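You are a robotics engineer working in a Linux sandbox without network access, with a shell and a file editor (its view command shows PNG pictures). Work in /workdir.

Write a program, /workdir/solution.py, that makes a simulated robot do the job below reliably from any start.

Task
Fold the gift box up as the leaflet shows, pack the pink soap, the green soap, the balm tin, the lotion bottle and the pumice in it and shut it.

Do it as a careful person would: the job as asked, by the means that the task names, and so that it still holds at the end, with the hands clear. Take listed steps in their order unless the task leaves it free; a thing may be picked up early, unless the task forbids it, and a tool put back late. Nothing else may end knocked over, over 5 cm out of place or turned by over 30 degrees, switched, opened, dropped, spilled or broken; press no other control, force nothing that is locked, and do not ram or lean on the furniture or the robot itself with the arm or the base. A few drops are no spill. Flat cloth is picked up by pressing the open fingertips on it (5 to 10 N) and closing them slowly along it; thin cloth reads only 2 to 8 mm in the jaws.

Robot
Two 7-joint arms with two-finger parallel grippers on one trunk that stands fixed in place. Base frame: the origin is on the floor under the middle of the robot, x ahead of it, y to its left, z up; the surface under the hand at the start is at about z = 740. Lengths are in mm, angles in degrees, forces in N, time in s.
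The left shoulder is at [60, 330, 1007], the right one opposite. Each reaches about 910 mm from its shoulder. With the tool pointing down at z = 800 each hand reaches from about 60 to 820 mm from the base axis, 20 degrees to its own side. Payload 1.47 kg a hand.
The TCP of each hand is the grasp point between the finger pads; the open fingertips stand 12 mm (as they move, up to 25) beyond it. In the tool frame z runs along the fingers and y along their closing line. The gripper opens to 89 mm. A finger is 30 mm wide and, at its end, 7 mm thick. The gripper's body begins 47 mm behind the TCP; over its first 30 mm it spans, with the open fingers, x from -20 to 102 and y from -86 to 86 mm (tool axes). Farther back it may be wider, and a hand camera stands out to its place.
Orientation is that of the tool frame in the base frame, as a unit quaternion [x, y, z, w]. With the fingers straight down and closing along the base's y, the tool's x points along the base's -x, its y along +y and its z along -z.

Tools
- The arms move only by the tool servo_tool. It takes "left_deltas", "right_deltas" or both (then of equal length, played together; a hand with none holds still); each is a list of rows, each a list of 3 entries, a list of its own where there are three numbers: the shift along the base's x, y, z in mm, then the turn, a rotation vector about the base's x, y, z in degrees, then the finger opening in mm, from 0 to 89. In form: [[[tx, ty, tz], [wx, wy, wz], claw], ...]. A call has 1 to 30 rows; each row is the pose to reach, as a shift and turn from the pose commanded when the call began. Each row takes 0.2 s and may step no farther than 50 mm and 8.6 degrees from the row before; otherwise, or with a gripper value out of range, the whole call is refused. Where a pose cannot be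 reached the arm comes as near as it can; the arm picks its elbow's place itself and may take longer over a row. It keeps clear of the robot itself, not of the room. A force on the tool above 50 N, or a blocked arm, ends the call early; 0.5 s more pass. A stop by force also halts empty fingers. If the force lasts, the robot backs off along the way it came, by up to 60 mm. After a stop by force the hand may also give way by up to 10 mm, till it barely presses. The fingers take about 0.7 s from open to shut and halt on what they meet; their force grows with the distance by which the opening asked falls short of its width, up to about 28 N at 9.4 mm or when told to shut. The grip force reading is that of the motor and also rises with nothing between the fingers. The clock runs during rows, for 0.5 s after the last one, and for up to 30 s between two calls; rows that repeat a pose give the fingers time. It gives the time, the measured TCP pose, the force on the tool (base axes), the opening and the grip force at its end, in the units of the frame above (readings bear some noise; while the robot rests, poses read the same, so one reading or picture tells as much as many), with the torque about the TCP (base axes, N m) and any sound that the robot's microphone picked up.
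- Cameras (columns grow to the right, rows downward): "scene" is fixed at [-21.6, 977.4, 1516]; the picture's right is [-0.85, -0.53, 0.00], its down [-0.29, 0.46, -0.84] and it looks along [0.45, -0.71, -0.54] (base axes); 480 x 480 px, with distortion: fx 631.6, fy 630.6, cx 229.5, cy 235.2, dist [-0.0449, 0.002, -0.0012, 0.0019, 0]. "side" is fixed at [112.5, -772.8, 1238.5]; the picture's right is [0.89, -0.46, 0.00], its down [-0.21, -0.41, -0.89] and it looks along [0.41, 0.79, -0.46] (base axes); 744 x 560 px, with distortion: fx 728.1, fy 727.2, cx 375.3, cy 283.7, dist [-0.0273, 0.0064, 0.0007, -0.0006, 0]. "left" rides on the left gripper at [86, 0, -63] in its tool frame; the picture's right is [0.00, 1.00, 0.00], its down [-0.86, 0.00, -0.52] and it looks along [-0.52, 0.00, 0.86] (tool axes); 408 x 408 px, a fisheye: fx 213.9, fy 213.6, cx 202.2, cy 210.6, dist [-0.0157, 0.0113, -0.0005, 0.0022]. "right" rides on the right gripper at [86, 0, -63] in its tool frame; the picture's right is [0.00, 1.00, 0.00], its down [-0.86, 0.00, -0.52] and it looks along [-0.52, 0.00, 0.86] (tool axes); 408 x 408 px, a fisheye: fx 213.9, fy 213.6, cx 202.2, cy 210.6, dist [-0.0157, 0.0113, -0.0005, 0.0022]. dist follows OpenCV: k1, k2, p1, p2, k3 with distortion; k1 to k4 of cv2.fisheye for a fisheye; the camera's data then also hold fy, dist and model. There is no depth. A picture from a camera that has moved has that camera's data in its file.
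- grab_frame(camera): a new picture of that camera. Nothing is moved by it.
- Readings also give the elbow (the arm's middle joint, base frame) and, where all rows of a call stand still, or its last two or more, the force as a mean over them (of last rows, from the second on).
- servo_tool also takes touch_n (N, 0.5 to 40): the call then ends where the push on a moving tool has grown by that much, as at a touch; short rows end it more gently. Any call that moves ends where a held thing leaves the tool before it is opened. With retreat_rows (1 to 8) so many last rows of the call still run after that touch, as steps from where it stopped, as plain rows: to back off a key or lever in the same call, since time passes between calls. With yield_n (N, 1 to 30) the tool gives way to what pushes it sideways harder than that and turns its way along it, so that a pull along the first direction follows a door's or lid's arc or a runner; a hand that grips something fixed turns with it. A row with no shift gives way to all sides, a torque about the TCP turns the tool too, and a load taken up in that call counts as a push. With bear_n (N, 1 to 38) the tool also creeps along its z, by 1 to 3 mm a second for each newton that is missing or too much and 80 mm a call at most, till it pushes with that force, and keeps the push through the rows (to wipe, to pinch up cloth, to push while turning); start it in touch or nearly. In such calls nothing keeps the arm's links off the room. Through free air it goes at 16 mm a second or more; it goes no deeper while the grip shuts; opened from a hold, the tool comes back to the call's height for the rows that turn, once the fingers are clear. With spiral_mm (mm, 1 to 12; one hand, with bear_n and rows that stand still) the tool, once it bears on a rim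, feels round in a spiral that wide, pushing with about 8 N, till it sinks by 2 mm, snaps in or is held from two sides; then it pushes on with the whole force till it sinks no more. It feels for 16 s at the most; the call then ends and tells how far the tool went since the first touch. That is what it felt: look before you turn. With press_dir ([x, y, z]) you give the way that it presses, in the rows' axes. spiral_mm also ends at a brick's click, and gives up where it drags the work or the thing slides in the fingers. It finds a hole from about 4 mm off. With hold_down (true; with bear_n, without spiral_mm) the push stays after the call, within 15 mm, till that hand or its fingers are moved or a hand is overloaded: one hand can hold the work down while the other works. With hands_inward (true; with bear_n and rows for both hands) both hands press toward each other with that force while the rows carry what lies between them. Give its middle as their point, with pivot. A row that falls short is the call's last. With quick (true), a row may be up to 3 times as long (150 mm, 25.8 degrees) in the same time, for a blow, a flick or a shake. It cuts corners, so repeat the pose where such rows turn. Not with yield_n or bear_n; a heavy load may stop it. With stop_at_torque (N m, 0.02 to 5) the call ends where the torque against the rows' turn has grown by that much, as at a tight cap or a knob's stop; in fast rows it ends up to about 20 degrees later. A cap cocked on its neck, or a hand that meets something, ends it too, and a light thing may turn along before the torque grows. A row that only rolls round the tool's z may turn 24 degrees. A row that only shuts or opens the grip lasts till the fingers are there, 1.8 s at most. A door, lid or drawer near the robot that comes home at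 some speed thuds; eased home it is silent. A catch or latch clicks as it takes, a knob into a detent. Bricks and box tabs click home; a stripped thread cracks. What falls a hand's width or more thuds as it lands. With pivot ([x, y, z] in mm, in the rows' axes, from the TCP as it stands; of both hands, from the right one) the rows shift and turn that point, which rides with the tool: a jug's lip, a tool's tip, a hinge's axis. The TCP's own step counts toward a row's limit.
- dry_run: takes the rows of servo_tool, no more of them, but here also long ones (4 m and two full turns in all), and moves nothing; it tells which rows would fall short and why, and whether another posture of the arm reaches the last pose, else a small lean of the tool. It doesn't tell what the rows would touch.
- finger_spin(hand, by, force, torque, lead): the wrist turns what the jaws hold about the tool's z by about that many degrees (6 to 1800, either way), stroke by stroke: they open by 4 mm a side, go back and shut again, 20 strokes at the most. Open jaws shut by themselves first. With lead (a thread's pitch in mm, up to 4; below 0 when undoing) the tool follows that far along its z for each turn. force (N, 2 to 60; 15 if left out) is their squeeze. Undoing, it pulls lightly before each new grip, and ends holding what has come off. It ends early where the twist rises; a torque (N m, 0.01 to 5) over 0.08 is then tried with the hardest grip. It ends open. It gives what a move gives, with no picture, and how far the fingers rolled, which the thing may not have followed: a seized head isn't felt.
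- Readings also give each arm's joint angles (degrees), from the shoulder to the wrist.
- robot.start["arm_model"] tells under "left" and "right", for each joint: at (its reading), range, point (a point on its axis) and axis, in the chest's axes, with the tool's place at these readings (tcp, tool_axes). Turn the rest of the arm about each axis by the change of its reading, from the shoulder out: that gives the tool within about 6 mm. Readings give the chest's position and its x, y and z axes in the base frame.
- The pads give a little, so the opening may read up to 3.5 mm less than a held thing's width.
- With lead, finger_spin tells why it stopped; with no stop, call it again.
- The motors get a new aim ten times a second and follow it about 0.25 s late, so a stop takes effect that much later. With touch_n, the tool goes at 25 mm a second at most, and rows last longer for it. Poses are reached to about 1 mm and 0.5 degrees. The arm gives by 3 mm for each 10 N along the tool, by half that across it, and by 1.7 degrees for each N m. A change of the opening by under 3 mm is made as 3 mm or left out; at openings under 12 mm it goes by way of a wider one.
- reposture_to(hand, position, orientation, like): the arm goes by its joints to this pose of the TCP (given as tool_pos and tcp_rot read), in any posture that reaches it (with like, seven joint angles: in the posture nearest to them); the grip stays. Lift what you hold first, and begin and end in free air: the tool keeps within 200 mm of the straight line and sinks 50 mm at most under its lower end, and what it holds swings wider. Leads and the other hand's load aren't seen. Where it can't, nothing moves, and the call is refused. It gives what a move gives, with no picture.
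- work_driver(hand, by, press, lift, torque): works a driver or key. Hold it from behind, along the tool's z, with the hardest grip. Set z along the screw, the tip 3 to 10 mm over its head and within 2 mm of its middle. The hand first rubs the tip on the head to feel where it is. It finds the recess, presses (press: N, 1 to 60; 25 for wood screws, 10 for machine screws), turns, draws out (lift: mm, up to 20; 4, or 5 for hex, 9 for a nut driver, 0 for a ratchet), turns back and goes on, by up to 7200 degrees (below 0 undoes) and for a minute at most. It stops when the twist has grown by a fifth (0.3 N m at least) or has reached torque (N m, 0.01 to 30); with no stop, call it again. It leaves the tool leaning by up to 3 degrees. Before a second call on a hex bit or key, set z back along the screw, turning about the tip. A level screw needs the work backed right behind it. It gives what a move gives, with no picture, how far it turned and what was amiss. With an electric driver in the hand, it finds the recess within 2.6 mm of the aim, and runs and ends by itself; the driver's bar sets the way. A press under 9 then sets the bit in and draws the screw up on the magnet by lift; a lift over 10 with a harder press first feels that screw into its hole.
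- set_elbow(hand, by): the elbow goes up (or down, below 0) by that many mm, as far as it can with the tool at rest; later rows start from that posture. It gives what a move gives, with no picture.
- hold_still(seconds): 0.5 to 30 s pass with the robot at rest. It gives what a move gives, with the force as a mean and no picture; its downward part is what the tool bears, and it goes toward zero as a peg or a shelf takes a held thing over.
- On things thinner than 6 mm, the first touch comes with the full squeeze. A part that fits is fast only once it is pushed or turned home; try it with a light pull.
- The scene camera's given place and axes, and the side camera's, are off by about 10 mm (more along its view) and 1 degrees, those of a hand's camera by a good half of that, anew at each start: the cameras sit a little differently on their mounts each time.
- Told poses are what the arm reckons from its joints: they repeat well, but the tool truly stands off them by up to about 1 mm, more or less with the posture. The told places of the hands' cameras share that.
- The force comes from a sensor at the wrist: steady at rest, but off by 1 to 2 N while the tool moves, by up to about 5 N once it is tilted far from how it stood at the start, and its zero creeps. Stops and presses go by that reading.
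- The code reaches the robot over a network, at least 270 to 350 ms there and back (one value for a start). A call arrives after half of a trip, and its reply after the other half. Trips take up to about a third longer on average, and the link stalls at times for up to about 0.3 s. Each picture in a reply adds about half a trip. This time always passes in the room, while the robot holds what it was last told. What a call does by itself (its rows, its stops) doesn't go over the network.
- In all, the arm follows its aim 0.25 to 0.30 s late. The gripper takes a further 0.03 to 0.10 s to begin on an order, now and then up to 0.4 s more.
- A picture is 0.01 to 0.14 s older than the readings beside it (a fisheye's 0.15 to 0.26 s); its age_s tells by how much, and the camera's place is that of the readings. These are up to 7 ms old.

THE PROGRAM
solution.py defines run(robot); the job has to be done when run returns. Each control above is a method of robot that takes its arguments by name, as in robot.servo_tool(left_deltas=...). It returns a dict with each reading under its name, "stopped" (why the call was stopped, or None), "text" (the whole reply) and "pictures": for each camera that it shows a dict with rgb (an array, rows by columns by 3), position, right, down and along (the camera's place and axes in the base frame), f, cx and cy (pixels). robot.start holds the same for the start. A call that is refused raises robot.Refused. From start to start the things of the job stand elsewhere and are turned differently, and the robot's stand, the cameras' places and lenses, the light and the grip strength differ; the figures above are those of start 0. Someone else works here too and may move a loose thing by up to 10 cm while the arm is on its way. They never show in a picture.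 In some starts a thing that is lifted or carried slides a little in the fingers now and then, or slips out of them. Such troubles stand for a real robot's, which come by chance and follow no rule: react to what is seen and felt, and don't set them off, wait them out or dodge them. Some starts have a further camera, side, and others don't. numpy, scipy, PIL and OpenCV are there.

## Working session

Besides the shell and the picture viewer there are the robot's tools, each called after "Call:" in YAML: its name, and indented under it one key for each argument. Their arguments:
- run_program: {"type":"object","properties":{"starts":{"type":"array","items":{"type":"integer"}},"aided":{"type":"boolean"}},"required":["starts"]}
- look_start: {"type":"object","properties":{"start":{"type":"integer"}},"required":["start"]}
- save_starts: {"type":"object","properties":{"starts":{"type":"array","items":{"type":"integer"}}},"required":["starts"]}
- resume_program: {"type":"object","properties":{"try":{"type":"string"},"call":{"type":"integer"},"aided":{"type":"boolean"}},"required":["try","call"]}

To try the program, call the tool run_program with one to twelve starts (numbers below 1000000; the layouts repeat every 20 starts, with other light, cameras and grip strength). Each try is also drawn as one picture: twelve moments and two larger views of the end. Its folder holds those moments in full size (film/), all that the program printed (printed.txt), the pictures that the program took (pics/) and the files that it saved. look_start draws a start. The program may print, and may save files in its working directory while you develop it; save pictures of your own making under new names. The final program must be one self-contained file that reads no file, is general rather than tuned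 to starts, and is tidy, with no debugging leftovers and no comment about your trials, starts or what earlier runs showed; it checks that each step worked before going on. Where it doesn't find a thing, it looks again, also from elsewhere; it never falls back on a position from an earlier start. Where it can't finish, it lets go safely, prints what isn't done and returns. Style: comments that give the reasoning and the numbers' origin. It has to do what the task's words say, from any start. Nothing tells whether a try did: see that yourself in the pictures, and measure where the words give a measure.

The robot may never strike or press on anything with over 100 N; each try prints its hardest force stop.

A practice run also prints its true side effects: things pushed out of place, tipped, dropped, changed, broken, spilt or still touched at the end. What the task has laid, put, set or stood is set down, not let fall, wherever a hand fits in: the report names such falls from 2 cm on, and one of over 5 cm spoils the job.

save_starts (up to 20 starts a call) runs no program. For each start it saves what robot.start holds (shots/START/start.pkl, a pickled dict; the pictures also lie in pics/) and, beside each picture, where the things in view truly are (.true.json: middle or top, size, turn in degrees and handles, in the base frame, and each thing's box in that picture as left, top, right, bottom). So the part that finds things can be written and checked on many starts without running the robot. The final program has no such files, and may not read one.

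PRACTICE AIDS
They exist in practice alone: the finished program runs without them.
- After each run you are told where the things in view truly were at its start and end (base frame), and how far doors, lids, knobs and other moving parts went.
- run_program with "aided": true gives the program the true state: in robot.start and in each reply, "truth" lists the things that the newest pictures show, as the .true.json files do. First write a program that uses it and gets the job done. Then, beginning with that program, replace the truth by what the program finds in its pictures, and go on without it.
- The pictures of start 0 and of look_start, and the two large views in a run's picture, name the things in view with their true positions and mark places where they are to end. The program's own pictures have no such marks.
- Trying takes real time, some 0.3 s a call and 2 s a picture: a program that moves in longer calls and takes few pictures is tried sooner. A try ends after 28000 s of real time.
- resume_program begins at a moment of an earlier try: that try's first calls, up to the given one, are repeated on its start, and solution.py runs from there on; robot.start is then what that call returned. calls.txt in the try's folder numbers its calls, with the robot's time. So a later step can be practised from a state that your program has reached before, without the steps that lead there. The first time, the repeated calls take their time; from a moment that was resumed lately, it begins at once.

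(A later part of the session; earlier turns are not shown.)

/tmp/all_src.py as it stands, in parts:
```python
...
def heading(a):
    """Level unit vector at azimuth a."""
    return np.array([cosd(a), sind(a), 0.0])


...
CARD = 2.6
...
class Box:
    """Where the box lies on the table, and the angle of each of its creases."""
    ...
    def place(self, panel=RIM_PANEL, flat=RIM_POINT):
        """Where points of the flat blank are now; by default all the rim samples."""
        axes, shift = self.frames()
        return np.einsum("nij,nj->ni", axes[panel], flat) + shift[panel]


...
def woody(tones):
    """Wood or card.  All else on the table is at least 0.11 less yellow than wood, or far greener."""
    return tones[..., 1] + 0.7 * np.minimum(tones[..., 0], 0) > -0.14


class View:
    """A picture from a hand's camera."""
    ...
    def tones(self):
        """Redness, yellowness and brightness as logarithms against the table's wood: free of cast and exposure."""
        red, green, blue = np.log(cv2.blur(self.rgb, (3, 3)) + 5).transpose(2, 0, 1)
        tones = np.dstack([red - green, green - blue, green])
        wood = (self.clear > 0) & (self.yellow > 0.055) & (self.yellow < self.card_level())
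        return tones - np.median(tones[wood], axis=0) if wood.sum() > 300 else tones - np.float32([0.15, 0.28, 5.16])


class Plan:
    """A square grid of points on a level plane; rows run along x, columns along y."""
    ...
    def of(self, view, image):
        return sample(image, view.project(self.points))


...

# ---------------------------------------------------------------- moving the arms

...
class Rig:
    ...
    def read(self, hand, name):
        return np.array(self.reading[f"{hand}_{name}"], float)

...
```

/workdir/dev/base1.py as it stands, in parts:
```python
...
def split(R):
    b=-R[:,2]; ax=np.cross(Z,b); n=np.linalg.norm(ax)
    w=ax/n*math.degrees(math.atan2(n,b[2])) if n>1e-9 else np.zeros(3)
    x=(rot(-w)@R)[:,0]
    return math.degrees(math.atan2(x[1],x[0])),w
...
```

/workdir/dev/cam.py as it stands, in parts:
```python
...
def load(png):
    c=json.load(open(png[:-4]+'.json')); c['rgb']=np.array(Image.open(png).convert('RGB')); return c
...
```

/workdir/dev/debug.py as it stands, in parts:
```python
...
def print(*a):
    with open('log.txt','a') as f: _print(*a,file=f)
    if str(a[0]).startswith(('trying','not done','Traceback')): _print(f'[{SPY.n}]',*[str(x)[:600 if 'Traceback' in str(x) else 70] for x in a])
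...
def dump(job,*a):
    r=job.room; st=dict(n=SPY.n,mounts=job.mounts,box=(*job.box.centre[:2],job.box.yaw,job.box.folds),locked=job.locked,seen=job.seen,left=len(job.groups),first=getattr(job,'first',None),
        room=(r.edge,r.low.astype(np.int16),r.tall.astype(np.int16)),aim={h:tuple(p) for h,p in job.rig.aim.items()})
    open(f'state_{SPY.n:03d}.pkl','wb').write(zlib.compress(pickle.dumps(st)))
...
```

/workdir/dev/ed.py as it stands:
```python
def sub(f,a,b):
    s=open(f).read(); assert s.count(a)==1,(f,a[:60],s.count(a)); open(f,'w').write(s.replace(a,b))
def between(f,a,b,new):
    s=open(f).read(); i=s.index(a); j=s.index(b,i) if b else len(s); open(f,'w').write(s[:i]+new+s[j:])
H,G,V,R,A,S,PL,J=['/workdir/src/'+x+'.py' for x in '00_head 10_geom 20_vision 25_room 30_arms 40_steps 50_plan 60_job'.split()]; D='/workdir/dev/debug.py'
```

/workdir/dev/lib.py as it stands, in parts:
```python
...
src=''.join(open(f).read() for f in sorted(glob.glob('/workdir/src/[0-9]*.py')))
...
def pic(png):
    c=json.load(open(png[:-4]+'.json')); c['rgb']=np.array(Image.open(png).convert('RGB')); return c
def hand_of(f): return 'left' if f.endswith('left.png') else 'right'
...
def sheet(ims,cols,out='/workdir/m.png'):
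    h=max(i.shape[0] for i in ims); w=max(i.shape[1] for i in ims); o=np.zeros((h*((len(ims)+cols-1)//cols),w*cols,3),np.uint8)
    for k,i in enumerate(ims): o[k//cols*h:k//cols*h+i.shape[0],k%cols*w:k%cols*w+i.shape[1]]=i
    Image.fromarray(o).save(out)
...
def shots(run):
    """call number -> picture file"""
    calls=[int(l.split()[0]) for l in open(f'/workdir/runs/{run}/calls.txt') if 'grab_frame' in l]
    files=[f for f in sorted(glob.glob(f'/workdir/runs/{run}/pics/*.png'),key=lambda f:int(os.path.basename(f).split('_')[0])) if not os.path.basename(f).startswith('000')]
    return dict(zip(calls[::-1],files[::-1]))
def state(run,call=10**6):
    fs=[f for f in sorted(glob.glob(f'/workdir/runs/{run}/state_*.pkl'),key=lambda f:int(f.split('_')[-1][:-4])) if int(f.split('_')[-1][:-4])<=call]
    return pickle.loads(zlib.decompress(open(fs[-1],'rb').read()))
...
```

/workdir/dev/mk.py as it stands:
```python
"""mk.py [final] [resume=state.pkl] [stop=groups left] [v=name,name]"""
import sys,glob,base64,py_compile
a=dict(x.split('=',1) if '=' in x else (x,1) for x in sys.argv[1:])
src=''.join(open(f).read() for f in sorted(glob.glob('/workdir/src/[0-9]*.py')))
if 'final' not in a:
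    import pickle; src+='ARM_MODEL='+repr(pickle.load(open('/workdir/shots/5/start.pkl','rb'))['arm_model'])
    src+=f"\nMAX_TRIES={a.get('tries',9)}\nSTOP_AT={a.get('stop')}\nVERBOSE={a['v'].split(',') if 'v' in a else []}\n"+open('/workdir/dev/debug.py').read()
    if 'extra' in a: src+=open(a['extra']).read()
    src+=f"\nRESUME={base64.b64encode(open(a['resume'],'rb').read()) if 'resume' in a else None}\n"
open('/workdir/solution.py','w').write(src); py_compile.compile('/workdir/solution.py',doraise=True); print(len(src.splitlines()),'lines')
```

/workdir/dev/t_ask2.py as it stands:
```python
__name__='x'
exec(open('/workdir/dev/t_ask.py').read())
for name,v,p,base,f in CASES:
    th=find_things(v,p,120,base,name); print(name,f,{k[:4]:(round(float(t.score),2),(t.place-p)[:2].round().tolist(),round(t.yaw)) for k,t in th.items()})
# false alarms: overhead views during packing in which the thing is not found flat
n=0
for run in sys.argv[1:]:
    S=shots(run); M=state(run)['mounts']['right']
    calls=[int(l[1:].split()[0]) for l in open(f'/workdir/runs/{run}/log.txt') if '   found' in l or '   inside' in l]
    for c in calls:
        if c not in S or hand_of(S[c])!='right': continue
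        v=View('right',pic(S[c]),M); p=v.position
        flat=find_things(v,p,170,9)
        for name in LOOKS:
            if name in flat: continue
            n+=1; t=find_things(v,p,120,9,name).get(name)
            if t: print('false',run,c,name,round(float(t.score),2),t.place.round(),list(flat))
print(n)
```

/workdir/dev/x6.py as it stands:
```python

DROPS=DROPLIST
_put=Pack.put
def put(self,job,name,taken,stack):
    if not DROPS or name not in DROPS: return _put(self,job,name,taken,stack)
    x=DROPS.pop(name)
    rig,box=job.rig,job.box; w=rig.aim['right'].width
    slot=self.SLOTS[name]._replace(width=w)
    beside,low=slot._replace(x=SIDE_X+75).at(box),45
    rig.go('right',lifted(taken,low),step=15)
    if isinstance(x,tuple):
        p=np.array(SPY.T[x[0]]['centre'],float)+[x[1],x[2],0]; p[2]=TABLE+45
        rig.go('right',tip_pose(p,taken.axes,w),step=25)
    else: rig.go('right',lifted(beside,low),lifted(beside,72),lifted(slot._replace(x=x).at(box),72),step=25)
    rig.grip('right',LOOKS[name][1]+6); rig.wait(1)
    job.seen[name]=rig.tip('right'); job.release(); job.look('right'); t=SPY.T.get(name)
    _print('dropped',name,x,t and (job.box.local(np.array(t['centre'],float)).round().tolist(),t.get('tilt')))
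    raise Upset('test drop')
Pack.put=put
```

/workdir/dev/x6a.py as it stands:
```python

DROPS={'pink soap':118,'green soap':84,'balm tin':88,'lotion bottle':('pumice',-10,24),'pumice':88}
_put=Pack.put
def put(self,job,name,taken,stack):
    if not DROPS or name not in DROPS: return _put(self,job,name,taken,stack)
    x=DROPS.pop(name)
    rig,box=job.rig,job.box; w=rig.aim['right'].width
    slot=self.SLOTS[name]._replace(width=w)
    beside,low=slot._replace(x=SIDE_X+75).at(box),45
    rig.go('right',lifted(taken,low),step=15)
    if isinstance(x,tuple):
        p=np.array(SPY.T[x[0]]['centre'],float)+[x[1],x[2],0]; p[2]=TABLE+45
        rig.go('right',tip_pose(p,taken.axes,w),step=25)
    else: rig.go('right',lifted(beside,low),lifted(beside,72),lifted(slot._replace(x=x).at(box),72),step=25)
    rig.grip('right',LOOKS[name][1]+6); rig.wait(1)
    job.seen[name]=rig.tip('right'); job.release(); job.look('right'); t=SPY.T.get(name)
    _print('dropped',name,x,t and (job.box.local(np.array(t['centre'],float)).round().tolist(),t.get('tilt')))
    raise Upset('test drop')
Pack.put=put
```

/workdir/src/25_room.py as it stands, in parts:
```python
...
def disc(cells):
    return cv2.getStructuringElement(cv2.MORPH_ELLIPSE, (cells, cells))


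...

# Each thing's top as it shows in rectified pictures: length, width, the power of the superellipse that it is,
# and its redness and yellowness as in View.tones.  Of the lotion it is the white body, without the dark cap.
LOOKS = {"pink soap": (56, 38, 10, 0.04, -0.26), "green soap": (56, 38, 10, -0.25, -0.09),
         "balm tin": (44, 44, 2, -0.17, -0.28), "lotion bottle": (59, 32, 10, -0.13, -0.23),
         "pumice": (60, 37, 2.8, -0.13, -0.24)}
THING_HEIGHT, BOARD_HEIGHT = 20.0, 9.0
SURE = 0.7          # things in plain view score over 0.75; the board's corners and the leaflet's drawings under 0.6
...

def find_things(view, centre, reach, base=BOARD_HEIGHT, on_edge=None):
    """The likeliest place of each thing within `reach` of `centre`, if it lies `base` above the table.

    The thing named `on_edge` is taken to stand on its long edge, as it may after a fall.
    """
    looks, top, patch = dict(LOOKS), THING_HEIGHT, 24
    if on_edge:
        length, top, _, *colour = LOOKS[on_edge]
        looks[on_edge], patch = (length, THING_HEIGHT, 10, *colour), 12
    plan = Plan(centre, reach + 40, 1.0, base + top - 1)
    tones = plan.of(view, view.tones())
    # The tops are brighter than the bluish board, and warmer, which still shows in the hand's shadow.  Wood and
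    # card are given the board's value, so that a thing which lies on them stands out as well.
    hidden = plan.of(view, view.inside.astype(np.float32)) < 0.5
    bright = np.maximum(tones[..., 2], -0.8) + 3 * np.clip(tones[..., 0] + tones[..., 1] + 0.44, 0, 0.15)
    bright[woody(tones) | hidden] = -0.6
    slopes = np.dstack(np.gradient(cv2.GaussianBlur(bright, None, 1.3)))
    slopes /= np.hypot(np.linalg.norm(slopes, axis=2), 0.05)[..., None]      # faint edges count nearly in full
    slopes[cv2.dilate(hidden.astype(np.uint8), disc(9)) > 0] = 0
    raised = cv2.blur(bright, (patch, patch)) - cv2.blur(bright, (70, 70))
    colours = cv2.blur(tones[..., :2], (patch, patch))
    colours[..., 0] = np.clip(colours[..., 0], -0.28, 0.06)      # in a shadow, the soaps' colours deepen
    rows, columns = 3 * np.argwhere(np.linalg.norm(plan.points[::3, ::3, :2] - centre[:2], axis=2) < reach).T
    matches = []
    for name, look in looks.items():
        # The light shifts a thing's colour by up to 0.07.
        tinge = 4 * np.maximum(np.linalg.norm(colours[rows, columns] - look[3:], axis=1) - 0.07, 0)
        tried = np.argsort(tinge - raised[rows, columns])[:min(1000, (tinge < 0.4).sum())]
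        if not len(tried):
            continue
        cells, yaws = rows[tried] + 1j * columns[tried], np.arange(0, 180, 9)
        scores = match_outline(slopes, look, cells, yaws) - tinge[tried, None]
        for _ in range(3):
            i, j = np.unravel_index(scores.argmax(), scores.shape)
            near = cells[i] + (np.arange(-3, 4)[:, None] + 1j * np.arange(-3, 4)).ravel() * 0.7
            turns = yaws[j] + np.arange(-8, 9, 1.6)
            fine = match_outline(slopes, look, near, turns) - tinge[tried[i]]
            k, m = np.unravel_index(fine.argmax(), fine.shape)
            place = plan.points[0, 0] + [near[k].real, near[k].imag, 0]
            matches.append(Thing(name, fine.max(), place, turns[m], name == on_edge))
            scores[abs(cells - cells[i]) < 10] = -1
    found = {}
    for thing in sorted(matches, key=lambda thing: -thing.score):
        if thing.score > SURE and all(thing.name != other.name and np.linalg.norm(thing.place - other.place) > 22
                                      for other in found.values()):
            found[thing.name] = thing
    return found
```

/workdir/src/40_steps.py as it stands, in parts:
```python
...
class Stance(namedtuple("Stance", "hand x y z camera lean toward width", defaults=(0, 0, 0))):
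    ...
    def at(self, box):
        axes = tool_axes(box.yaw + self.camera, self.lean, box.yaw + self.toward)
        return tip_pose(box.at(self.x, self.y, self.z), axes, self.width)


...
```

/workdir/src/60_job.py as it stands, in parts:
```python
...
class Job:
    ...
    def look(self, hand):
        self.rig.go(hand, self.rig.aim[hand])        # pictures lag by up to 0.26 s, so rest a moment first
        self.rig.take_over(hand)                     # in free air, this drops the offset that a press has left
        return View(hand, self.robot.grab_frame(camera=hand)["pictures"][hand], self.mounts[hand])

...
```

Call:
resume_program:
  try: "067_start37"
  call: 386
  aided: true

```text
start 37: the program ran to its end; ended at 1021 s after 93 calls; force stops 0; side effects: gb sage soap was dropped, not set down; green soap was let fall 5 cm into its place; picture: runs/071_start37/film.png
truly, at the start (base frame, mm): gift box middle [427.0, 86.0, 741.0], turned -62.0 degrees; pink soap middle [407.0, -176.0, 759.0], turned -109.0 degrees; gift box inside top [428.0, 87.0, 743.0], turned -62.0 degrees; green soap middle [443.0, -316.0, 759.0], turned -109.0 degrees; balm tin middle [363.0, -288.0, 758.0], turned -109.0 degrees; lotion bottle middle [481.0, -207.0, 759.0], turned -109.0 degrees; pumice middle [555.0, -238.0, 759.0], turned -109.0 degrees; gift box right side middle [483.0, -20.0, 741.0], turned to 0.0 degrees (shut 90.0, open 0.0); gift box back wall middle [514.0, 132.0, 741.0], turned to -0.0 degrees (shut 90.0, open 0.0); gift box right back ear middle [569.0, 26.0, 741.0], turned to 0.0 degrees (shut 90.0, open 0.0); gift box front wall middle [340.0, 40.0, 741.0], turned to -0.0 degrees (shut 90.0, open 0.0); gift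 box right front ear middle [395.0, -67.0, 741.0], turned to -0.0 degrees (shut 90.0, open 0.0); gift box wall top middle [316.0, 28.0, 741.0], turned to -0.0 degrees (shut 90.0, open 0.0); gift box fittings board middle [469.0, -272.0, 744.0], turned -109.0 degrees; gift box inner wall middle [292.0, 15.0, 741.0], turned to -0.0 degrees (shut 90.0, open 0.0); gift box left side middle [370.0, 193.0, 741.0], turned to 0.0 degrees (shut 90.0, open 0.0)
truly, at the end (base frame, mm): gift box middle [388.0, 139.0, 741.0], turned -85.0 degrees; pink soap middle [358.0, 189.0, 753.0], turned 5.0 degrees; gift box inside top [390.0, 139.0, 743.0], turned -85.0 degrees; green soap middle [369.0, 78.0, 753.0], turned 5.0 degrees; balm tin middle [363.0, -288.0, 758.0], turned -109.0 degrees; lotion bottle middle [481.0, -207.0, 759.0], turned -109.0 degrees; pumice middle [555.0, -238.0, 759.0], turned -109.0 degrees; gift box left lid wing middle [534.0, 258.0, 830.0], turned to 43.3 degrees (shut 90.0, open 0.0); gift box left back ear middle [450.0, 214.0, 766.0], turned to 93.3 degrees (shut 90.0, open 0.0); gift box left side middle [379.0, 235.0, 766.0], turned to 89.1 degrees (shut 90.0, open 0.0); gift box lid flap middle [585.0, 156.0, 875.0], turned to 103.2 degrees (shut 90.0, open 0.0); gift box lid middle [550.0, 153.0, 819.0], turned to 0.2 degrees (shut 90.0, open 0.0); gift box back wall middle [480.0, 147.0, 757.0], turned to 41.0 degrees (shut 90.0, open 0.0); gift box wall top middle [317.0, 132.0, 790.0], turned to 80.7 degrees (shut 90.0, open 0.0); gift box inner wall middle [321.0, 132.0, 767.0], turned to 98.3 degrees (shut 90.0, open 0.0); gift box front wall middle [314.0, 132.0, 766.0], turned to 89.5 degrees (shut 90.0, open 0.0)
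truly, parts that move: gift box right side turns from 90 (shut) to 0 (open) degrees: 0 at the start, 0 to 88.7 on the way, 88.7 at the end; gift box back wall turns from 90 (shut) to 0 (open) degrees: -0 at the start, -0 to 41.1 on the way, 41 at the end; gift box right back ear turns from 90 (shut) to 0 (open) degrees: 0 at the start, 0 to 94.1 on the way, 94 at the end; gift box front wall turns from 90 (shut) to 0 (open) degrees: -0 at the start, -0 to 89.5 on the way, 89.5 at the end; gift box right front ear turns from 90 (shut) to 0 (open) degrees: -0 at the start, -0 to -0 on the way, -0 at the end; gift box wall top turns from 90 (shut) to 0 (open) degrees: -0 at the start, -0 to 80.8 on the way, 80.7 at the end; gift box inner wall turns from 90 (shut) to 0 (open) degrees: -0 at the start, -0 to 98.3 on the way, 98.3 at the end; gift box left side turns from 90 (shut) to 0 (open) degrees: 0 at the start, 0 to 89.1 on the way, 89.1 at the end
dropped pink soap 118 ([126.0, -23.0, 19.0], 90)
[406] trying again: test drop
[415] trying again: the pink soap stood on its edge
dropped green soap 84 ([69.0, -22.0, 22.0], 90)
[450] trying again: test drop
[459] trying again: the green soap stood on its edge
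[477] not done: packing, lid (the green soap was not found)
```

```bash
cd /workdir; grep -v "^\[[0-9]* [0-9]*s\]        [lr] tip.*e[0-9]*  " runs/071_start37/log.txt | cut -c1-190 | sed -n 1,80p; ls runs/071_start37/pics | grep png | tr '\n' ' '
```

```text
[386 834s] == group ['packing']
[386 834s]   spare 41
[386 834s]   carry_out
[386 834s]   step packing right
[390 844s]   see1 105/152 box [385.5 140.3] -85.2 err [-2.5 -2.3] -0.2 bw=41/41 fl=107/103 lbe=88/93 lw=41/43 rbe=96/94 rw=43/52
[390 844s]    inside {} {}
[393 849s]    found pink soap score 0.95 base 9.0 [ 407.  -175.1] 70 [ 407. -176.  759.] -109.0 0
[397 859s]        r tip [316.1  -4.9  11.9] F [-0.4 -0.1 -0.2] w 61.6 e7 ['touch_n'] lw=43 rw=52 lbe=93 rbe=94 fl=103 bw=41
[398 860s]    grip 28 r tip [316.   -4.6   9.2] F [-0.4 -0.2 -0.2] w 38.0 e8
[401 868s]    grip 44 r tip [117.4 -22.7  71.7] F [-0.4 -0.2 -0.5] w 44.0 e1
[403 871s]    grip 44 r tip [117.4 -22.6  71.7] F [-0.4 -0.2 -0.6] w 44.0 e1
trying again: test drop
[406 874s]   at upset l tip [-121.9   54.7  196.1] F [-0.1 -0.3  0.1] w 0.0 e0 | r tip [117.6 -22.9  80.3] F [-0.4 -0.4 -0.7] w 44.0 e1
[409 877s]   see1 122/144 box [385.7 136.4] -84.7 err [ 1.4 -2.4] 0.3 bw=42/41 fl=107/103 lbe=88/93 lw=41/43 rbe=96/94 rw=43/52
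[409 877s]    inside {} {}
[412 883s]    found pink soap score 0.96 base 1.3 [372.6  14.4] -3 [373.  13. 759.] -3.0 90
[414 891s]        r tip [132.2 -26.3  38.7] F [-0.4 -0.1  0.2] w 0.0 e7 ['touch_n'] lw=43 rw=52 lbe=93 rbe=94 fl=103 bw=41
[415 896s]        r tip [167.7 -32.   19.3] F [-0.4 -0.1 -0.6] w 0.0 e7 ['bear_n'] lw=43 rw=52 lbe=93 rbe=94 fl=103 bw=41
[415 896s]    nudged pink soap True r tip [167.7 -32.   19.3] F [-0.4 -0.1 -0.6] w 0.0 e7
trying again: the pink soap stood on its edge
[415 896s]   at upset l tip [-125.5   55.9  196.1] F [-0.2 -0.3  0.1] w 0.0 e1 | r tip [167.7 -32.   19.3] F [-0.4 -0.1 -0.6] w 0.0 e7
[418 899s]   see1 123/147 box [385.8 136.2] -84.7 err [ 1.6 -2.4] 0.3 bw=42/41 fl=107/103 lbe=88/93 lw=41/43 rbe=96/94 rw=43/52
[418 899s]    inside {} {}
[421 905s]    found pink soap score 0.98 base 1.3 [372.6  -3.6] -3 [373.  14. 759.] -3.0 90
[423 914s]        r tip [137.7 -25.7   5.6] F [-0.7 -0.1 -0.5] w 46.0 e14 ['touch_n'] lw=43 rw=52 lbe=93 rbe=94 fl=103 bw=41
[424 915s]    grip 28 r tip [137.7 -25.5   5.1] F [-0.6 -0.2 -0.2] w 38.0 e14
[428 927s]        r tip [-55.6 -22.6   8.3] F [-0.8  0.2 -0.6] w 38.0 e11 ['touch_n'] lw=43 rw=52 lbe=93 rbe=94 fl=103 bw=41
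[429 928s]    grip 44 r tip [-54.6 -22.8   8.5] F [-0.6 -0.1 -0.5] w 44.0 e10
[433 933s]   see1 122/152 box [386.  136.5] -84.7 err [ 2.3 -2.3] 0.3 bw=42/41 fl=107/103 lbe=88/93 lw=41/43 rbe=96/94 rw=43/52
[433 933s]    inside {'pin': [-55.0, -25.0]} {'pin': ([-55.0, -23.0, 13.0], 90)}
[436 939s]    found green soap score 0.96 base 9.0 [ 443.2 -315.2] 70 [ 443. -316.  759.] -109.0 0
[440 947s]        r tip [454.6  15.7  11.7] F [-0.8 -0.2 -0.5] w 62.0 e16 ['touch_n'] lw=43 rw=52 lbe=93 rbe=94 fl=103 bw=41
[441 949s]    grip 28 r tip [454.6  15.6   9.5] F [-0.8 -0.1 -0.3] w 38.0 e16
[445 958s]    grip 44 r tip [ 83.6 -22.4  72.2] F [-0.9  0.1 -0.5] w 44.0 e3
[447 960s]    grip 44 r tip [ 83.6 -22.4  72.2] F [-0.9 -0.  -0.5] w 44.0 e3
trying again: test drop
[450 963s]   at upset l tip [-125.3   55.6  196.1] F [-0.1 -0.4  0.2] w 0.0 e1 | r tip [ 83.9 -22.9  80.5] F [-1.  -0.1 -0.6] w 44.0 e2
[453 966s]   see1 121/152 box [385.8 136.9] -84.7 err [ 1.9 -2.3] 0.3 bw=42/41 fl=107/103 lbe=88/93 lw=41/43 rbe=96/94 rw=43/52
[453 966s]    inside {'pin': [-55.0, -25.0]} {'pin': ([-54.0, -23.0, 13.0], 90)}
[456 972s]    found green soap score 0.83 base 1.3 [371.   66.6] 6 [370.  66. 762.] 6.0 90
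[458 980s]        r tip [ 56.  -21.1  41.5] F [-0.9 -0.1  0.1] w 0.0 e4 ['touch_n'] lw=43 rw=52 lbe=93 rbe=94 fl=103 bw=41
[459 985s]        r tip [ 20.5 -21.2  16. ] F [-1.1 -0.1 -0.5] w 0.0 e3 ['bear_n'] lw=43 rw=52 lbe=93 rbe=94 fl=103 bw=41
[459 985s]    nudged green soap True r tip [ 20.5 -21.2  16. ] F [-1.1 -0.1 -0.5] w 0.0 e3
trying again: the green soap stood on its edge
[459 985s]   at upset l tip [-124.9   55.8  196.1] F [-0.2 -0.3  0.5] w 0.0 e1 | r tip [ 20.5 -21.2  16. ] F [-1.1 -0.1 -0.5] w 0.0 e3
[462 988s]   see1 120/152 box [386.2 136.5] -84.7 err [ 2.4 -2.1] 0.3 bw=42/41 fl=107/103 lbe=88/93 lw=41/43 rbe=96/94 rw=43/52
[462 988s]    inside {'pin': [-55.0, -25.0], 'gre': [56.0, -25.0]} {'pin': ([-55.0, -23.0, 13.0], 90), 'gre': ([57.0, -22.0, 13.0], 90)}
not done: packing, lid (the green soap was not found)
[477 1016s]   at upset l tip [-125.5   55.5  196.1] F [-0.2 -0.1  0. ] w 0.0 e1 | r tip [540.2 113.9 260. ] F [-0.8 -0.1 -0.4] w 88.8 e13
[479 1021s] end
442_right.png 445_right.png 448_right.png 458_right.png 462_right.png 465_right.png 471_right.png 474_right.png 487_right.png 490_right.png 493_right.png 504_right.png 507_right.png 510_right.png 517_right.png 520_right.png 523_right.png 526_right.png 529_right.png 532_right.png 
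```

```bash
cd /workdir; cat > dev/t_ask3.py <<'EOF'
exec(open('/workdir/dev/lib.py').read())
M=state('067_start37')['mounts']['right']; ims=[]
SURE=0.3
for k in (517,520,523,526,510):
    v=View('right',pic(f'/workdir/runs/071_start37/pics/{k}_right.png'),M); p=np.array([369,78,753.])
    pl=Plan(p,90,.6,20.3); ims.append(pl.of(v,v.rgb).astype(np.uint8))
    t=Plan(p,8,1,20.3).of(v,v.tones()).mean((0,1))
    print(k,v.position-p,t,{k[:4]:(round(float(t.score),2),(t.place-p)[:2].round().tolist()) for k,t in find_things(v,p,170,1.3).items()})
    w=woody(pl.of(v,v.tones())); ims.append(np.dstack([w*255]*3).astype(np.uint8))
sheet(ims[::2]+ims[1::2],5)
EOF
python3 dev/t_ask3.py
```

```text
517 [-40.67  29.13 196.55] [-0.23 -0.04 -0.01] {'pink': (0.95, [-13.0, 112.0]), 'gree': (0.88, [-2.0, 1.0])}
520 [ -6.99  13.38 255.35] [-0.2  -0.08  0.09] {'pink': (0.93, [-11.0, 112.0]), 'gree': (0.63, [-1.0, 1.0])}
523 [ 102.69 -269.59  325.31] [-0.18 -0.18 -3.03] {}
526 [ 28.26 -28.4  323.84] [-0.2  -0.08  0.08] {'gree': (0.59, [-1.0, 0.0]), 'pink': (0.58, [-10.0, 110.0])}
510 [  4.07 -15.   255.43] [-0.05  0.34 -0.26] {}
```

View /workdir/m.png

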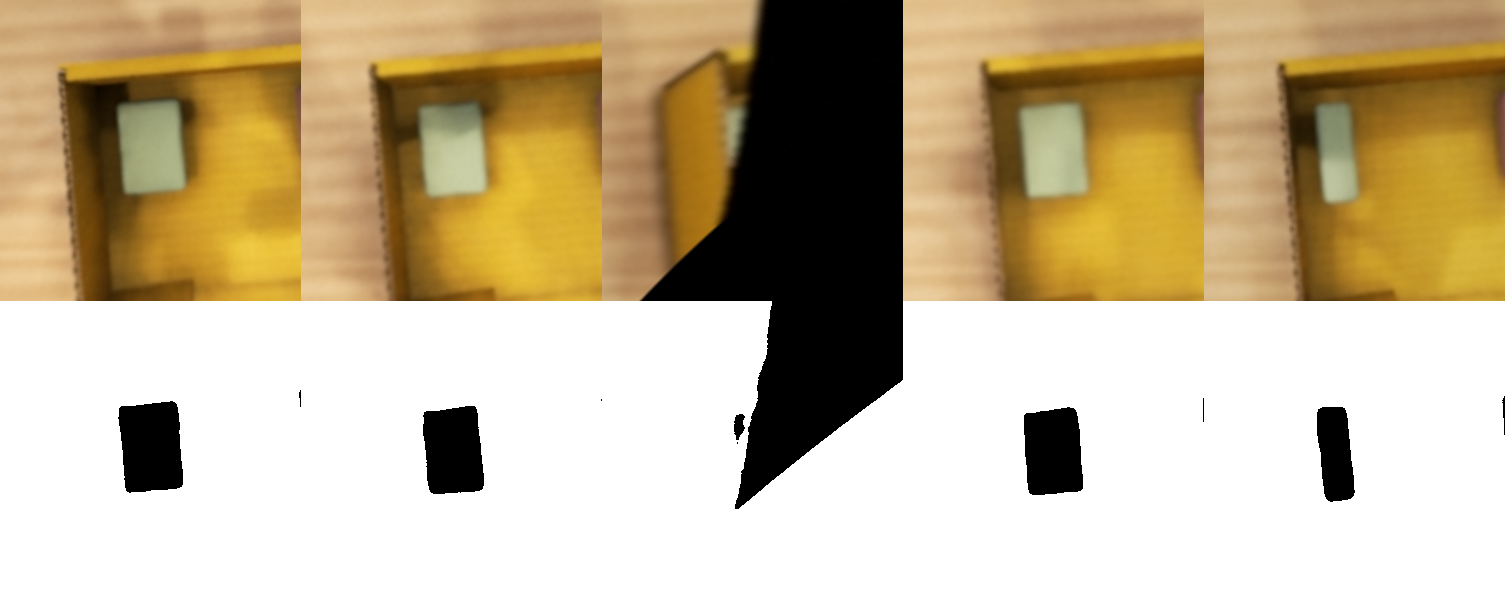

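```bash
cd /workdir; cat > dev/t_in.py <<'EOF'
exec(open('/workdir/dev/lib.py').read())
import re
SURE=0.3
src0=src[src.index('def find_things'):src.index('# ---------------------------------------------------------------- moving the arms')]
OLD="    bright[woody(tones) | hidden] = -0.6\n"
VAR={'old':OLD}
for lv in (0.05,0.12,0.2):
    VAR[f'mid{lv}']=f"    card = cv2.dilate(tones[..., 1], disc(9)) > 0.4\n    bright[np.where(card, tones[..., 1] > {lv}, woody(tones)) | hidden] = -0.6\n"
if OLD not in src0: VAR={'now':OLD}
F={}
for k,v in VAR.items():
    g=dict(globals()); exec(src0.replace(OLD,v),g); F[k]=g['find_things']
cases=[]
for run in sorted(os.path.basename(d) for d in glob.glob('/workdir/runs/06[47]_*')):
    S=shots(run); M=state(run)['mounts']['right']; L=open(f'/workdir/runs/{run}/log.txt').read().splitlines()
    idx=[i for i,l in enumerate(L) if '   inside' in l][-1]
    c=int(L[idx][1:].split()[0]); m=re.search(r'box \[\s*(\S+)\s+(\S+?)\s*\]',L[idx-1])
    if c in S and m: cases.append((View('right',pic(S[c]),M),np.array([float(m[1]),float(m[2]),740])))
res={k:[] for k in F}; pos={k:[] for k in F}
for v,p in cases:
    for k,f in F.items():
        th=f(v,p,130,CARD); res[k].append([th[n].score if n in th else 0 for n in LOOKS]); pos[k].append([th[n].place[:2] if n in th else [0,0] for n in LOOKS])
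k0=list(F)[0]
for k in F: r=np.array(res[k]); print(k,'min',r.min(0),'mean',r.mean(0),'shift',np.abs(np.array(pos[k])-pos[k0]).max())
M=state('067_start37')['mounts']['right']
for n in (517,520,526):
    v=View('right',pic(f'/workdir/runs/071_start37/pics/{n}_right.png'),M); p=np.array([369,78,753.])
    print(n,{k:[round(float(t.score),2) for _,t in sorted(f(v,p,170,1.3).items())] for k,f in F.items()})
EOF
time python3 dev/t_in.py
```

```text
old min [0.95 0.92 0.84 0.94 0.88] mean [0.96 0.95 0.92 0.96 0.93] shift 0.0
mid0.05 min [0.95 0.94 0.94 0.92 0.9 ] mean [0.96 0.96 0.96 0.95 0.94] shift 1.3999999999999773
mid0.12 min [0.95 0.95 0.96 0.91 0.9 ] mean [0.96 0.97 0.97 0.95 0.94] shift 1.5999999999999943
mid0.2 min [0.95 0.95 0.96 0.91 0.9 ] mean [0.96 0.97 0.97 0.95 0.94] shift 1.5999999999999943
517 {'old': [0.88, 0.95], 'mid0.05': [0.94, 0.95], 'mid0.12': [0.95, 0.95], 'mid0.2': [0.96, 0.95]}
520 {'old': [0.63, 0.93], 'mid0.05': [0.89, 0.95], 'mid0.12': [0.94, 0.95], 'mid0.2': [0.96, 0.94]}
526 {'old': [0.59, 0.58], 'mid0.05': [0.89, 0.6], 'mid0.12': [0.96, 0.6], 'mid0.2': [0.96, 0.61]}
real	0m12.157s
user	0m11.447s
sys	0m1.762s
```

```bash
cd /workdir; cp src/25_room.py /tmp/old_room.py; python3 - <<'EOF'
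exec(open('dev/ed.py').read())
sub(R,'''    bright[woody(tones) | hidden] = -0.6
''','''    # Card is so yellow that it tints the rim of a thing which lies on it; there the limit is half way between the two.
    near_card = cv2.dilate(tones[..., 1], disc(9)) > 0.4
    bright[np.where(near_card, tones[..., 1] > 0.15, woody(tones)) | hidden] = -0.6
''')
EOF
cat > dev/t_in2.py <<'EOF'
exec(open('/workdir/dev/lib.py').read())
g=dict(globals()); exec(open('/tmp/old_room.py').read(),g); old=g['find_things']; n=0
for run in sys.argv[1:]:
    S=shots(run); M=state(run)['mounts']['right']
    calls=[int(l[1:].split()[0]) for l in open(f'/workdir/runs/{run}/log.txt') if '   found' in l or '   inside' in l]+[c for c in S if c<32 and hand_of(S[c])=='right'][-4:]
    for c in calls:
        if c not in S or hand_of(S[c])!='right': continue
        v=View('right',pic(S[c]),M); p=v.position; n+=1
        a,b=old(v,p,300,9),find_things(v,p,300,9)
        for k in LOOKS:
            if (k in a)!=(k in b) or k in a and np.linalg.norm(a[k].place-b[k].place)>4: print(run,c,k,*[(round(float(x[k].score),2),x[k].place[:2].round().tolist()) if k in x else None for x in (a,b)])
            if k not in b:
                t=find_things(v,p,120,9,k).get(k)
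                if t and t.place is not None: print('   edge alarm',run,c,k,round(float(t.score),2),t.place.round())
print(n)
EOF
time python3 dev/t_in2.py 067_start27 067_start31 067_start32 067_start34 067_start50 067_start39 064_start23 064_start24 064_start25 064_start68; awk 'length>120' src/*.py
```

```text
067_start50 506 lotion bottle (0.92, [486.0, 157.0]) None
067_start50 506 pumice None (0.91, [486.0, 157.0])
067_start50 524 lotion bottle (0.71, [436.0, 135.0]) (0.92, [486.0, 157.0])
067_start50 524 pumice (0.91, [485.0, 157.0]) (0.94, [436.0, 135.0])
156
real	3m31.130s
user	2m50.002s
sys	0m56.176s
```

```bash
cd /workdir; cat > dev/t_in3.py <<'EOF'
exec(open('/workdir/dev/lib.py').read())
import re
def variant(text):
    g=dict(globals()); exec(text.replace("    found = {}\n","    return matches\n"),g); return g['find_things']
new=open('/workdir/src/25_room.py').read()
F={'old':variant(open('/tmp/old_room.py').read()),'new':variant(new)}
for a in sys.argv[1:]: F[a]=variant(open(a).read())
if not os.path.exists('/tmp/incases.pkl'):
    cases=[]
    for run in sorted(os.path.basename(d) for d in glob.glob('/workdir/runs/06[147]_*')+glob.glob('/workdir/runs/056_*')):
        S=shots(run); L=open(f'/workdir/runs/{run}/log.txt').read().splitlines(); M=state(run)['mounts']['right']
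        idx=[i for i,l in enumerate(L) if '   inside' in l and "'pum'" in l.split('}')[0] and "'lot'" in l.split('}')[0]]
        if not idx: continue
        idx=idx[-1]; c=int(L[idx][1:].split()[0]); m=re.search(r'box \[\s*(\S+)\s+(\S+?)\s*\] (\S+)',L[idx-1])
        if c in S and m:
            b=Box(float(m[1]),float(m[2]),float(m[3])); ins=eval(L[idx].split('inside ')[1].split('}')[0]+'}')
            cases.append((run,pic(S[c]),M,b.centre,CARD,130,{k:b.at(*ins[k[:3]])[:2] for k in LOOKS if k[:3] in ins}))
        for l in L:
            m=re.search(r'\[(\d+) .*found (lotion bottle|pumice|balm tin) score \S+ base (\S+) \[\s*(\S+)\s+(\S+?)\s*\]',l)
            if m and int(m[1]) in S:
                p=np.array([float(m[4]),float(m[5]),740]); cases.append((run,pic(S[int(m[1])]),M,p,float(m[3]),60,{m[2]:p[:2]}))
    pickle.dump(cases,open('/tmp/incases.pkl','wb'))
cases=pickle.load(open('/tmp/incases.pkl','rb'))
G=['lotion bottle','pumice','balm tin']
for k,f in F.items():
    R={}
    for run,pc,M,c,base,reach,truth in cases:
        ms=f(View('right',pc,M),c,reach,base)
        for n in G:
            if n not in truth: continue
            sc={o:max([t.score for t in ms if t.name==o and np.linalg.norm(t.place[:2]-truth[n])<15],default=0) for o in G}
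            R.setdefault((n,'box' if reach>100 else 'board'),[]).append((sc[n]-max(v for o,v in sc.items() if o!=n),sc[n]))
    for key,v in sorted(R.items()): v=np.array(v); print(k,key,len(v),'margin',np.sort(v[:,0])[:4],np.median(v[:,0]).round(2),'min score',v[:,1].min().round(2))
EOF
time python3 dev/t_in3.py
```

```text
old ('balm tin', 'board') 31 margin [0.39 0.45 0.46 0.47] 0.55 min score 0.91
old ('balm tin', 'box') 29 margin [0.3  0.34 0.36 0.37] 0.89 min score 0.84
old ('lotion bottle', 'board') 30 margin [0.05 0.05 0.05 0.05] 0.06 min score 0.94
old ('lotion bottle', 'box') 29 margin [0.02 0.03 0.03 0.04] 0.06 min score 0.94
old ('pumice', 'board') 30 margin [0.09 0.1  0.11 0.11] 0.13 min score 0.94
old ('pumice', 'box') 29 margin [0.15 0.15 0.15 0.16] 0.17 min score 0.84
new ('balm tin', 'board') 31 margin [0.45 0.46 0.47 0.47] 0.55 min score 0.93
new ('balm tin', 'box') 29 margin [0.95 0.96 0.96 0.96] 0.97 min score 0.95
new ('lotion bottle', 'board') 30 margin [0.05 0.05 0.05 0.05] 0.06 min score 0.94
new ('lotion bottle', 'box') 29 margin [0.04 0.05 0.05 0.06] 0.08 min score 0.91
new ('pumice', 'board') 30 margin [0.09 0.1  0.11 0.11] 0.13 min score 0.94
new ('pumice', 'box') 29 margin [0.12 0.13 0.13 0.13] 0.16 min score 0.87
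real	0m29.265s
user	0m31.288s
sys	0m0.825s
```

```bash
cd /workdir; cat > dev/t_in4.py <<'EOF'
exec(open('/workdir/dev/lib.py').read())
cases=pickle.load(open('/tmp/incases.pkl','rb')); R={}; ims={}
for run,pc,M,c,base,reach,truth in cases:
    v=View('right',pc,M); th=find_things(v,c,reach,base); T=v.tones()
    for n in ('lotion bottle','pumice'):
        if n not in truth or n not in th: continue
        t=th[n]; mid=Plan(t.place,12,1,base+19).of(v,T).mean((0,1))
        caps=[Plan(t.place+s*37*heading(t.yaw),3,1,base+17).of(v,T).mean((0,1))[2] for s in (-1,1)]
        R.setdefault((n,'box' if reach>100 else 'board'),[]).append([*mid,min(caps),min(caps)-mid[2]])
        ims.setdefault((n,reach),[]).append(Plan(t.place,50,.75,base+19).of(v,v.rgb).astype(np.uint8))
for k,v in sorted(R.items()): v=np.array(v); print(k,'min',v.min(0),'max',v.max(0))
sheet([i for k in sorted(ims) for i in ims[k][::3][:10]],10)
EOF
python3 dev/t_in4.py
```

```text
('lotion bottle', 'board') min [-0.19 -0.28  0.1  -0.98 -1.2 ] max [-0.09 -0.2   0.27 -0.65 -0.78]
('lotion bottle', 'box') min [-0.17 -0.27  0.01 -1.15 -1.32] max [-0.11 -0.22  0.28 -0.77 -1.  ]
('pumice', 'board') min [-0.18 -0.26 -0.12 -0.88 -0.84] max [-0.1  -0.21  0.07 -0.43 -0.49]
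('pumice', 'box') min [-0.15 -0.24 -0.37 -1.47 -1.38] max [-0.08 -0.2   0.05 -0.66 -0.66]
```

View /workdir/m.png

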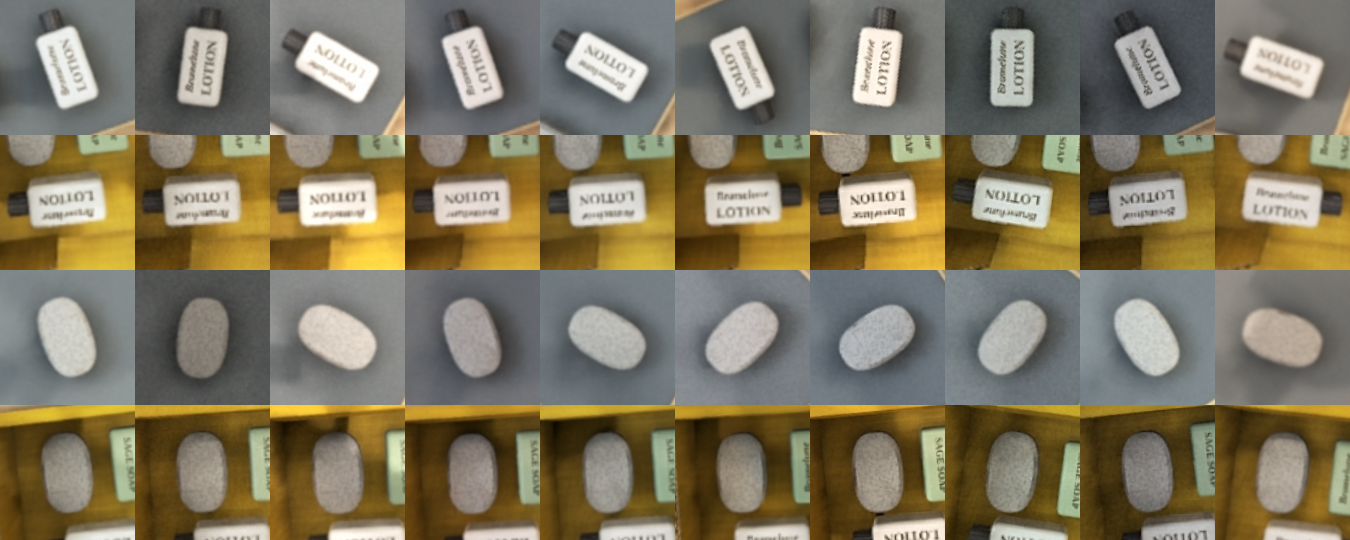

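```bash
cd /workdir; cat > dev/t_in5.py <<'EOF'
exec(open('/workdir/dev/lib.py').read())
cases=pickle.load(open('/tmp/incases.pkl','rb')); R={}
extra=[]
for run in sorted(os.path.basename(d) for d in glob.glob('/workdir/runs/06[147]_*')+glob.glob('/workdir/runs/05[2-6]_*')):
    try: S=shots(run); M=state(run)['mounts']['right']
    except Exception: continue
    for c in [c for c in sorted(S) if c<32 and hand_of(S[c])=='right'][:2]: extra.append((run,pic(S[c]),M,None,9,350,None))
for run,pc,M,c,base,reach,truth in cases+extra:
    v=View('right',pc,M); th=find_things(v,v.position if c is None else c,max(reach,170),base); T=v.tones()
    for n,t in th.items():
        w=cv2.dilate(Plan(t.place,20,1,base+19).of(v,T)[...,2],disc(5))[8:-8,8:-8].mean()
        R.setdefault(n,[]).append(w)
for k,v in sorted(R.items()): print(k,len(v),np.percentile(v,[0,5,25,50,75,95,100]))
EOF
python3 dev/t_in5.py
```

```text
balm tin 109 [-0.01  0.02  0.08  0.11  0.15  0.2   0.28]
green soap 76 [0.04 0.07 0.12 0.16 0.18 0.25 0.31]
lotion bottle 142 [0.1  0.18 0.22 0.25 0.29 0.37 0.43]
pink soap 88 [-0.02  0.02  0.07  0.11  0.13  0.18  0.24]
pumice 144 [-0.35 -0.09 -0.    0.04  0.07  0.12  0.2 ]
```

```bash
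cd /workdir; python3 - <<'EOF'
exec(open('dev/ed.py').read())
between(R,'''# Each thing's top as it shows''','''THING_HEIGHT, BOARD_HEIGHT''','''# Each thing's top as it shows in rectified pictures: length, width, the power of the superellipse that it is, and,
# as in View.tones, its redness, its yellowness and its brightness in full light.  Of the lotion it is the white
# body, without the dark cap.
LOOKS = {"pink soap": (56, 38, 10, 0.04, -0.26, 0.2), "green soap": (56, 38, 10, -0.25, -0.09, 0.25),
         "balm tin": (44, 44, 2, -0.17, -0.28, 0.2), "lotion bottle": (59, 32, 10, -0.13, -0.23, 0.4),
         "pumice": (60, 37, 2.8, -0.13, -0.24, 0.12)}
''')
sub(R,'''    rows, columns = 3 * np.argwhere(''','''    light = cv2.blur(cv2.dilate(tones[..., 2], disc(5)), (patch, patch))      # without the lettering
    rows, columns = 3 * np.argwhere(''')
between(R,'''        # The light shifts a thing's colour''','''        tried = np.argsort''','''        # The light shifts a thing's colour by up to 0.07; a shadow may darken it, but nothing makes it brighter.
        tinge = 4 * np.maximum(np.linalg.norm(colours[rows, columns] - look[3:5], axis=1) - 0.07, 0)
        tinge += 0.7 * np.maximum(light[rows, columns] - look[5], 0)
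''')
EOF
sed -i 's/^F={.old.:variant(open(.\/tmp\/old_room.py.).read()),/F={/' dev/t_in3.py; python3 dev/t_in3.py; python3 dev/t_ask2.py; sed -i "s/g=dict(globals()); exec(open('\/tmp\/old_room.py').read(),g)/g=dict(globals()); exec(open('\/tmp\/old_room.py').read(),g)/" dev/t_in2.py; python3 dev/t_in2.py 067_start50 064_start41 064_start62 067_start35 064_start26; awk 'length>120' src/*.py
```

```text
new ('balm tin', 'board') 31 margin [0.45 0.46 0.47 0.48] 0.57 min score 0.93
new ('balm tin', 'box') 29 margin [0.58 0.95 0.96 0.96] 0.97 min score 0.95
new ('lotion bottle', 'board') 30 margin [0.08 0.1  0.1  0.1 ] 0.13 min score 0.94
new ('lotion bottle', 'box') 29 margin [0.09 0.13 0.14 0.14] 0.2 min score 0.91
new ('pumice', 'board') 30 margin [0.09 0.1  0.11 0.11] 0.13 min score 0.94
new ('pumice', 'box') 29 margin [0.12 0.13 0.13 0.13] 0.16 min score 0.87
pink soap 485_right.png {'pink': (0.96, [-0.0, 1.0], 12)}
pink soap 478_right.png {'pink': (0.96, [-0.0, 1.0], 12)}
pink soap 631_right.png {'pink': (0.96, [-2.0, 2.0], -5)}
green soap 510_right.png {'gree': (0.97, [-1.0, 2.0], 0), 'pink': (0.87, [-20.0, -102.0], 4)}
green soap 574_right.png {'gree': (0.96, [0.0, 1.0], -2), 'pink': (0.74, [-26.0, -103.0], 3)}
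lotion bottle 574_right.png {'loti': (0.95, [-1.0, 9.0], 96), 'pink': (0.89, [64.0, -66.0], 4)}
lotion bottle 558_right.png {'loti': (0.94, [-2.0, 9.0], 96), 'pink': (0.93, [64.0, -68.0], 5)}
pink soap  {'gree': (0.9, [42.0, -24.0], 70)}
pink soap  {'gree': (0.92, [44.0, -23.0], 70), 'loti': (0.72, [81.0, 84.0], 69)}
lotion bottle  {'loti': (0.94, [3.0, 9.0], 69), 'gree': (0.94, [-69.0, -92.0], 70), 'pumi': (0.91, [36.0, -19.0], 70)}
lotion bottle  {'loti': (0.93, [4.0, 9.0], 69), 'pumi': (0.93, [37.0, -18.0], 72), 'gree': (0.88, [-68.0, -91.0], 70)}
green soap  {}
green soap  {}
0
067_start50 524 lotion bottle (0.71, [436.0, 135.0]) (0.92, [486.0, 157.0])
067_start50 524 pumice (0.91, [485.0, 157.0]) (0.94, [436.0, 135.0])
79
```

```bash
cd /workdir; sed "s/DROPLIST/{'pink soap':('balm tin',26,5),'green soap':84,'balm tin':88,'lotion bottle':('pumice',-10,24),'pumice':88}/" dev/x6.py > dev/x6a.py; python3 dev/mk.py v=all tries=4 resume=runs/067_start37/state_386.pkl extra=dev/x6a.py
```

```text
1810 lines
```

Call:
resume_program:
  try: "067_start37"
  call: 386
  aided: true

```text
start 37: the program ran to its end; ended at 1079 s after 99 calls; force stops 0; side effects: none; picture: runs/072_start37/film.png
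truly, at the start (base frame, mm): gift box middle [427.0, 86.0, 741.0], turned -62.0 degrees; pink soap middle [407.0, -176.0, 759.0], turned -109.0 degrees; gift box inside top [428.0, 87.0, 743.0], turned -62.0 degrees; green soap middle [443.0, -316.0, 759.0], turned -109.0 degrees; balm tin middle [363.0, -288.0, 758.0], turned -109.0 degrees; lotion bottle middle [481.0, -207.0, 759.0], turned -109.0 degrees; pumice middle [555.0, -238.0, 759.0], turned -109.0 degrees; gift box right side middle [483.0, -20.0, 741.0], turned to 0.0 degrees (shut 90.0, open 0.0); gift box back wall middle [514.0, 132.0, 741.0], turned to -0.0 degrees (shut 90.0, open 0.0); gift box right back ear middle [569.0, 26.0, 741.0], turned to 0.0 degrees (shut 90.0, open 0.0); gift box front wall middle [340.0, 40.0, 741.0], turned to -0.0 degrees (shut 90.0, open 0.0); gift box right front ear middle [395.0, -67.0, 741.0], turned to -0.0 degrees (shut 90.0, open 0.0); gift box wall top middle [316.0, 28.0, 741.0], turned to -0.0 degrees (shut 90.0, open 0.0); gift box fittings board middle [469.0, -272.0, 744.0], turned -109.0 degrees; gift box inner wall middle [292.0, 15.0, 741.0], turned to -0.0 degrees (shut 90.0, open 0.0); gift box left side middle [370.0, 193.0, 741.0], turned to 0.0 degrees (shut 90.0, open 0.0)
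truly, at the end (base frame, mm): gift box middle [388.0, 138.0, 741.0], turned -85.0 degrees; pink soap middle [427.0, -297.0, 759.0], turned -110.0 degrees; gift box inside top [389.0, 138.0, 743.0], turned -85.0 degrees; green soap middle [468.0, -324.0, 759.0], turned -114.0 degrees; balm tin middle [345.0, -284.0, 758.0], turned -114.0 degrees; lotion bottle middle [481.0, -207.0, 759.0], turned -109.0 degrees; pumice middle [555.0, -238.0, 759.0], turned -109.0 degrees; gift box left lid wing middle [534.0, 257.0, 830.0], turned to 43.3 degrees (shut 90.0, open 0.0); gift box lid flap middle [585.0, 156.0, 876.0], turned to 103.2 degrees (shut 90.0, open 0.0); gift box wall top middle [317.0, 132.0, 790.0], turned to 80.8 degrees (shut 90.0, open 0.0); gift box lid middle [549.0, 153.0, 819.0], turned to 0.2 degrees (shut 90.0, open 0.0); gift box right lid wing middle [551.0, 50.0, 832.0], turned to 52.2 degrees (shut 90.0, open 0.0); gift box right back ear middle [462.0, 75.0, 766.0], turned to 94.1 degrees (shut 90.0, open 0.0); gift box right side middle [396.0, 42.0, 766.0], turned to 88.7 degrees (shut 90.0, open 0.0); gift box back wall middle [480.0, 147.0, 757.0], turned to 41.1 degrees (shut 90.0, open 0.0); gift box left back ear middle [450.0, 214.0, 766.0], turned to 93.3 degrees (shut 90.0, open 0.0)
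truly, parts that move: gift box right side turns from 90 (shut) to 0 (open) degrees: 0 at the start, 0 to 88.7 on the way, 88.7 at the end; gift box back wall turns from 90 (shut) to 0 (open) degrees: -0 at the start, -0 to 41.1 on the way, 41.1 at the end; gift box right back ear turns from 90 (shut) to 0 (open) degrees: 0 at the start, 0 to 94.1 on the way, 94.1 at the end; gift box front wall turns from 90 (shut) to 0 (open) degrees: -0 at the start, -0 to 89.5 on the way, 89.5 at the end; gift box right front ear turns from 90 (shut) to 0 (open) degrees: -0 at the start, -0 to -0 on the way, -0 at the end; gift box wall top turns from 90 (shut) to 0 (open) degrees: -0 at the start, -0 to 80.8 on the way, 80.8 at the end; gift box inner wall turns from 90 (shut) to 0 (open) degrees: -0 at the start, -0 to 98.3 on the way, 98.3 at the end; gift box left side turns from 90 (shut) to 0 (open) degrees: 0 at the start, 0 to 89.1 on the way, 89.1 at the end
dropped pink soap ('balm tin', 26, 5) ([429.0, -22.0, 29.0], 41)
[406] trying again: test drop
[416] trying again: the pink soap is no longer where it was seen
[427] trying again: the fingers met something beside the pink soap
[438] trying again: the fingers met something beside the pink soap
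[449] trying again: the fingers met something beside the pink soap
[458] trying again: the pink soap stood on its edge
[469] trying again: the fingers met something beside the pink soap
[480] trying again: the fingers met something beside the pink soap
[483] not done: packing, lid (the pink soap could not be put into the box)
```

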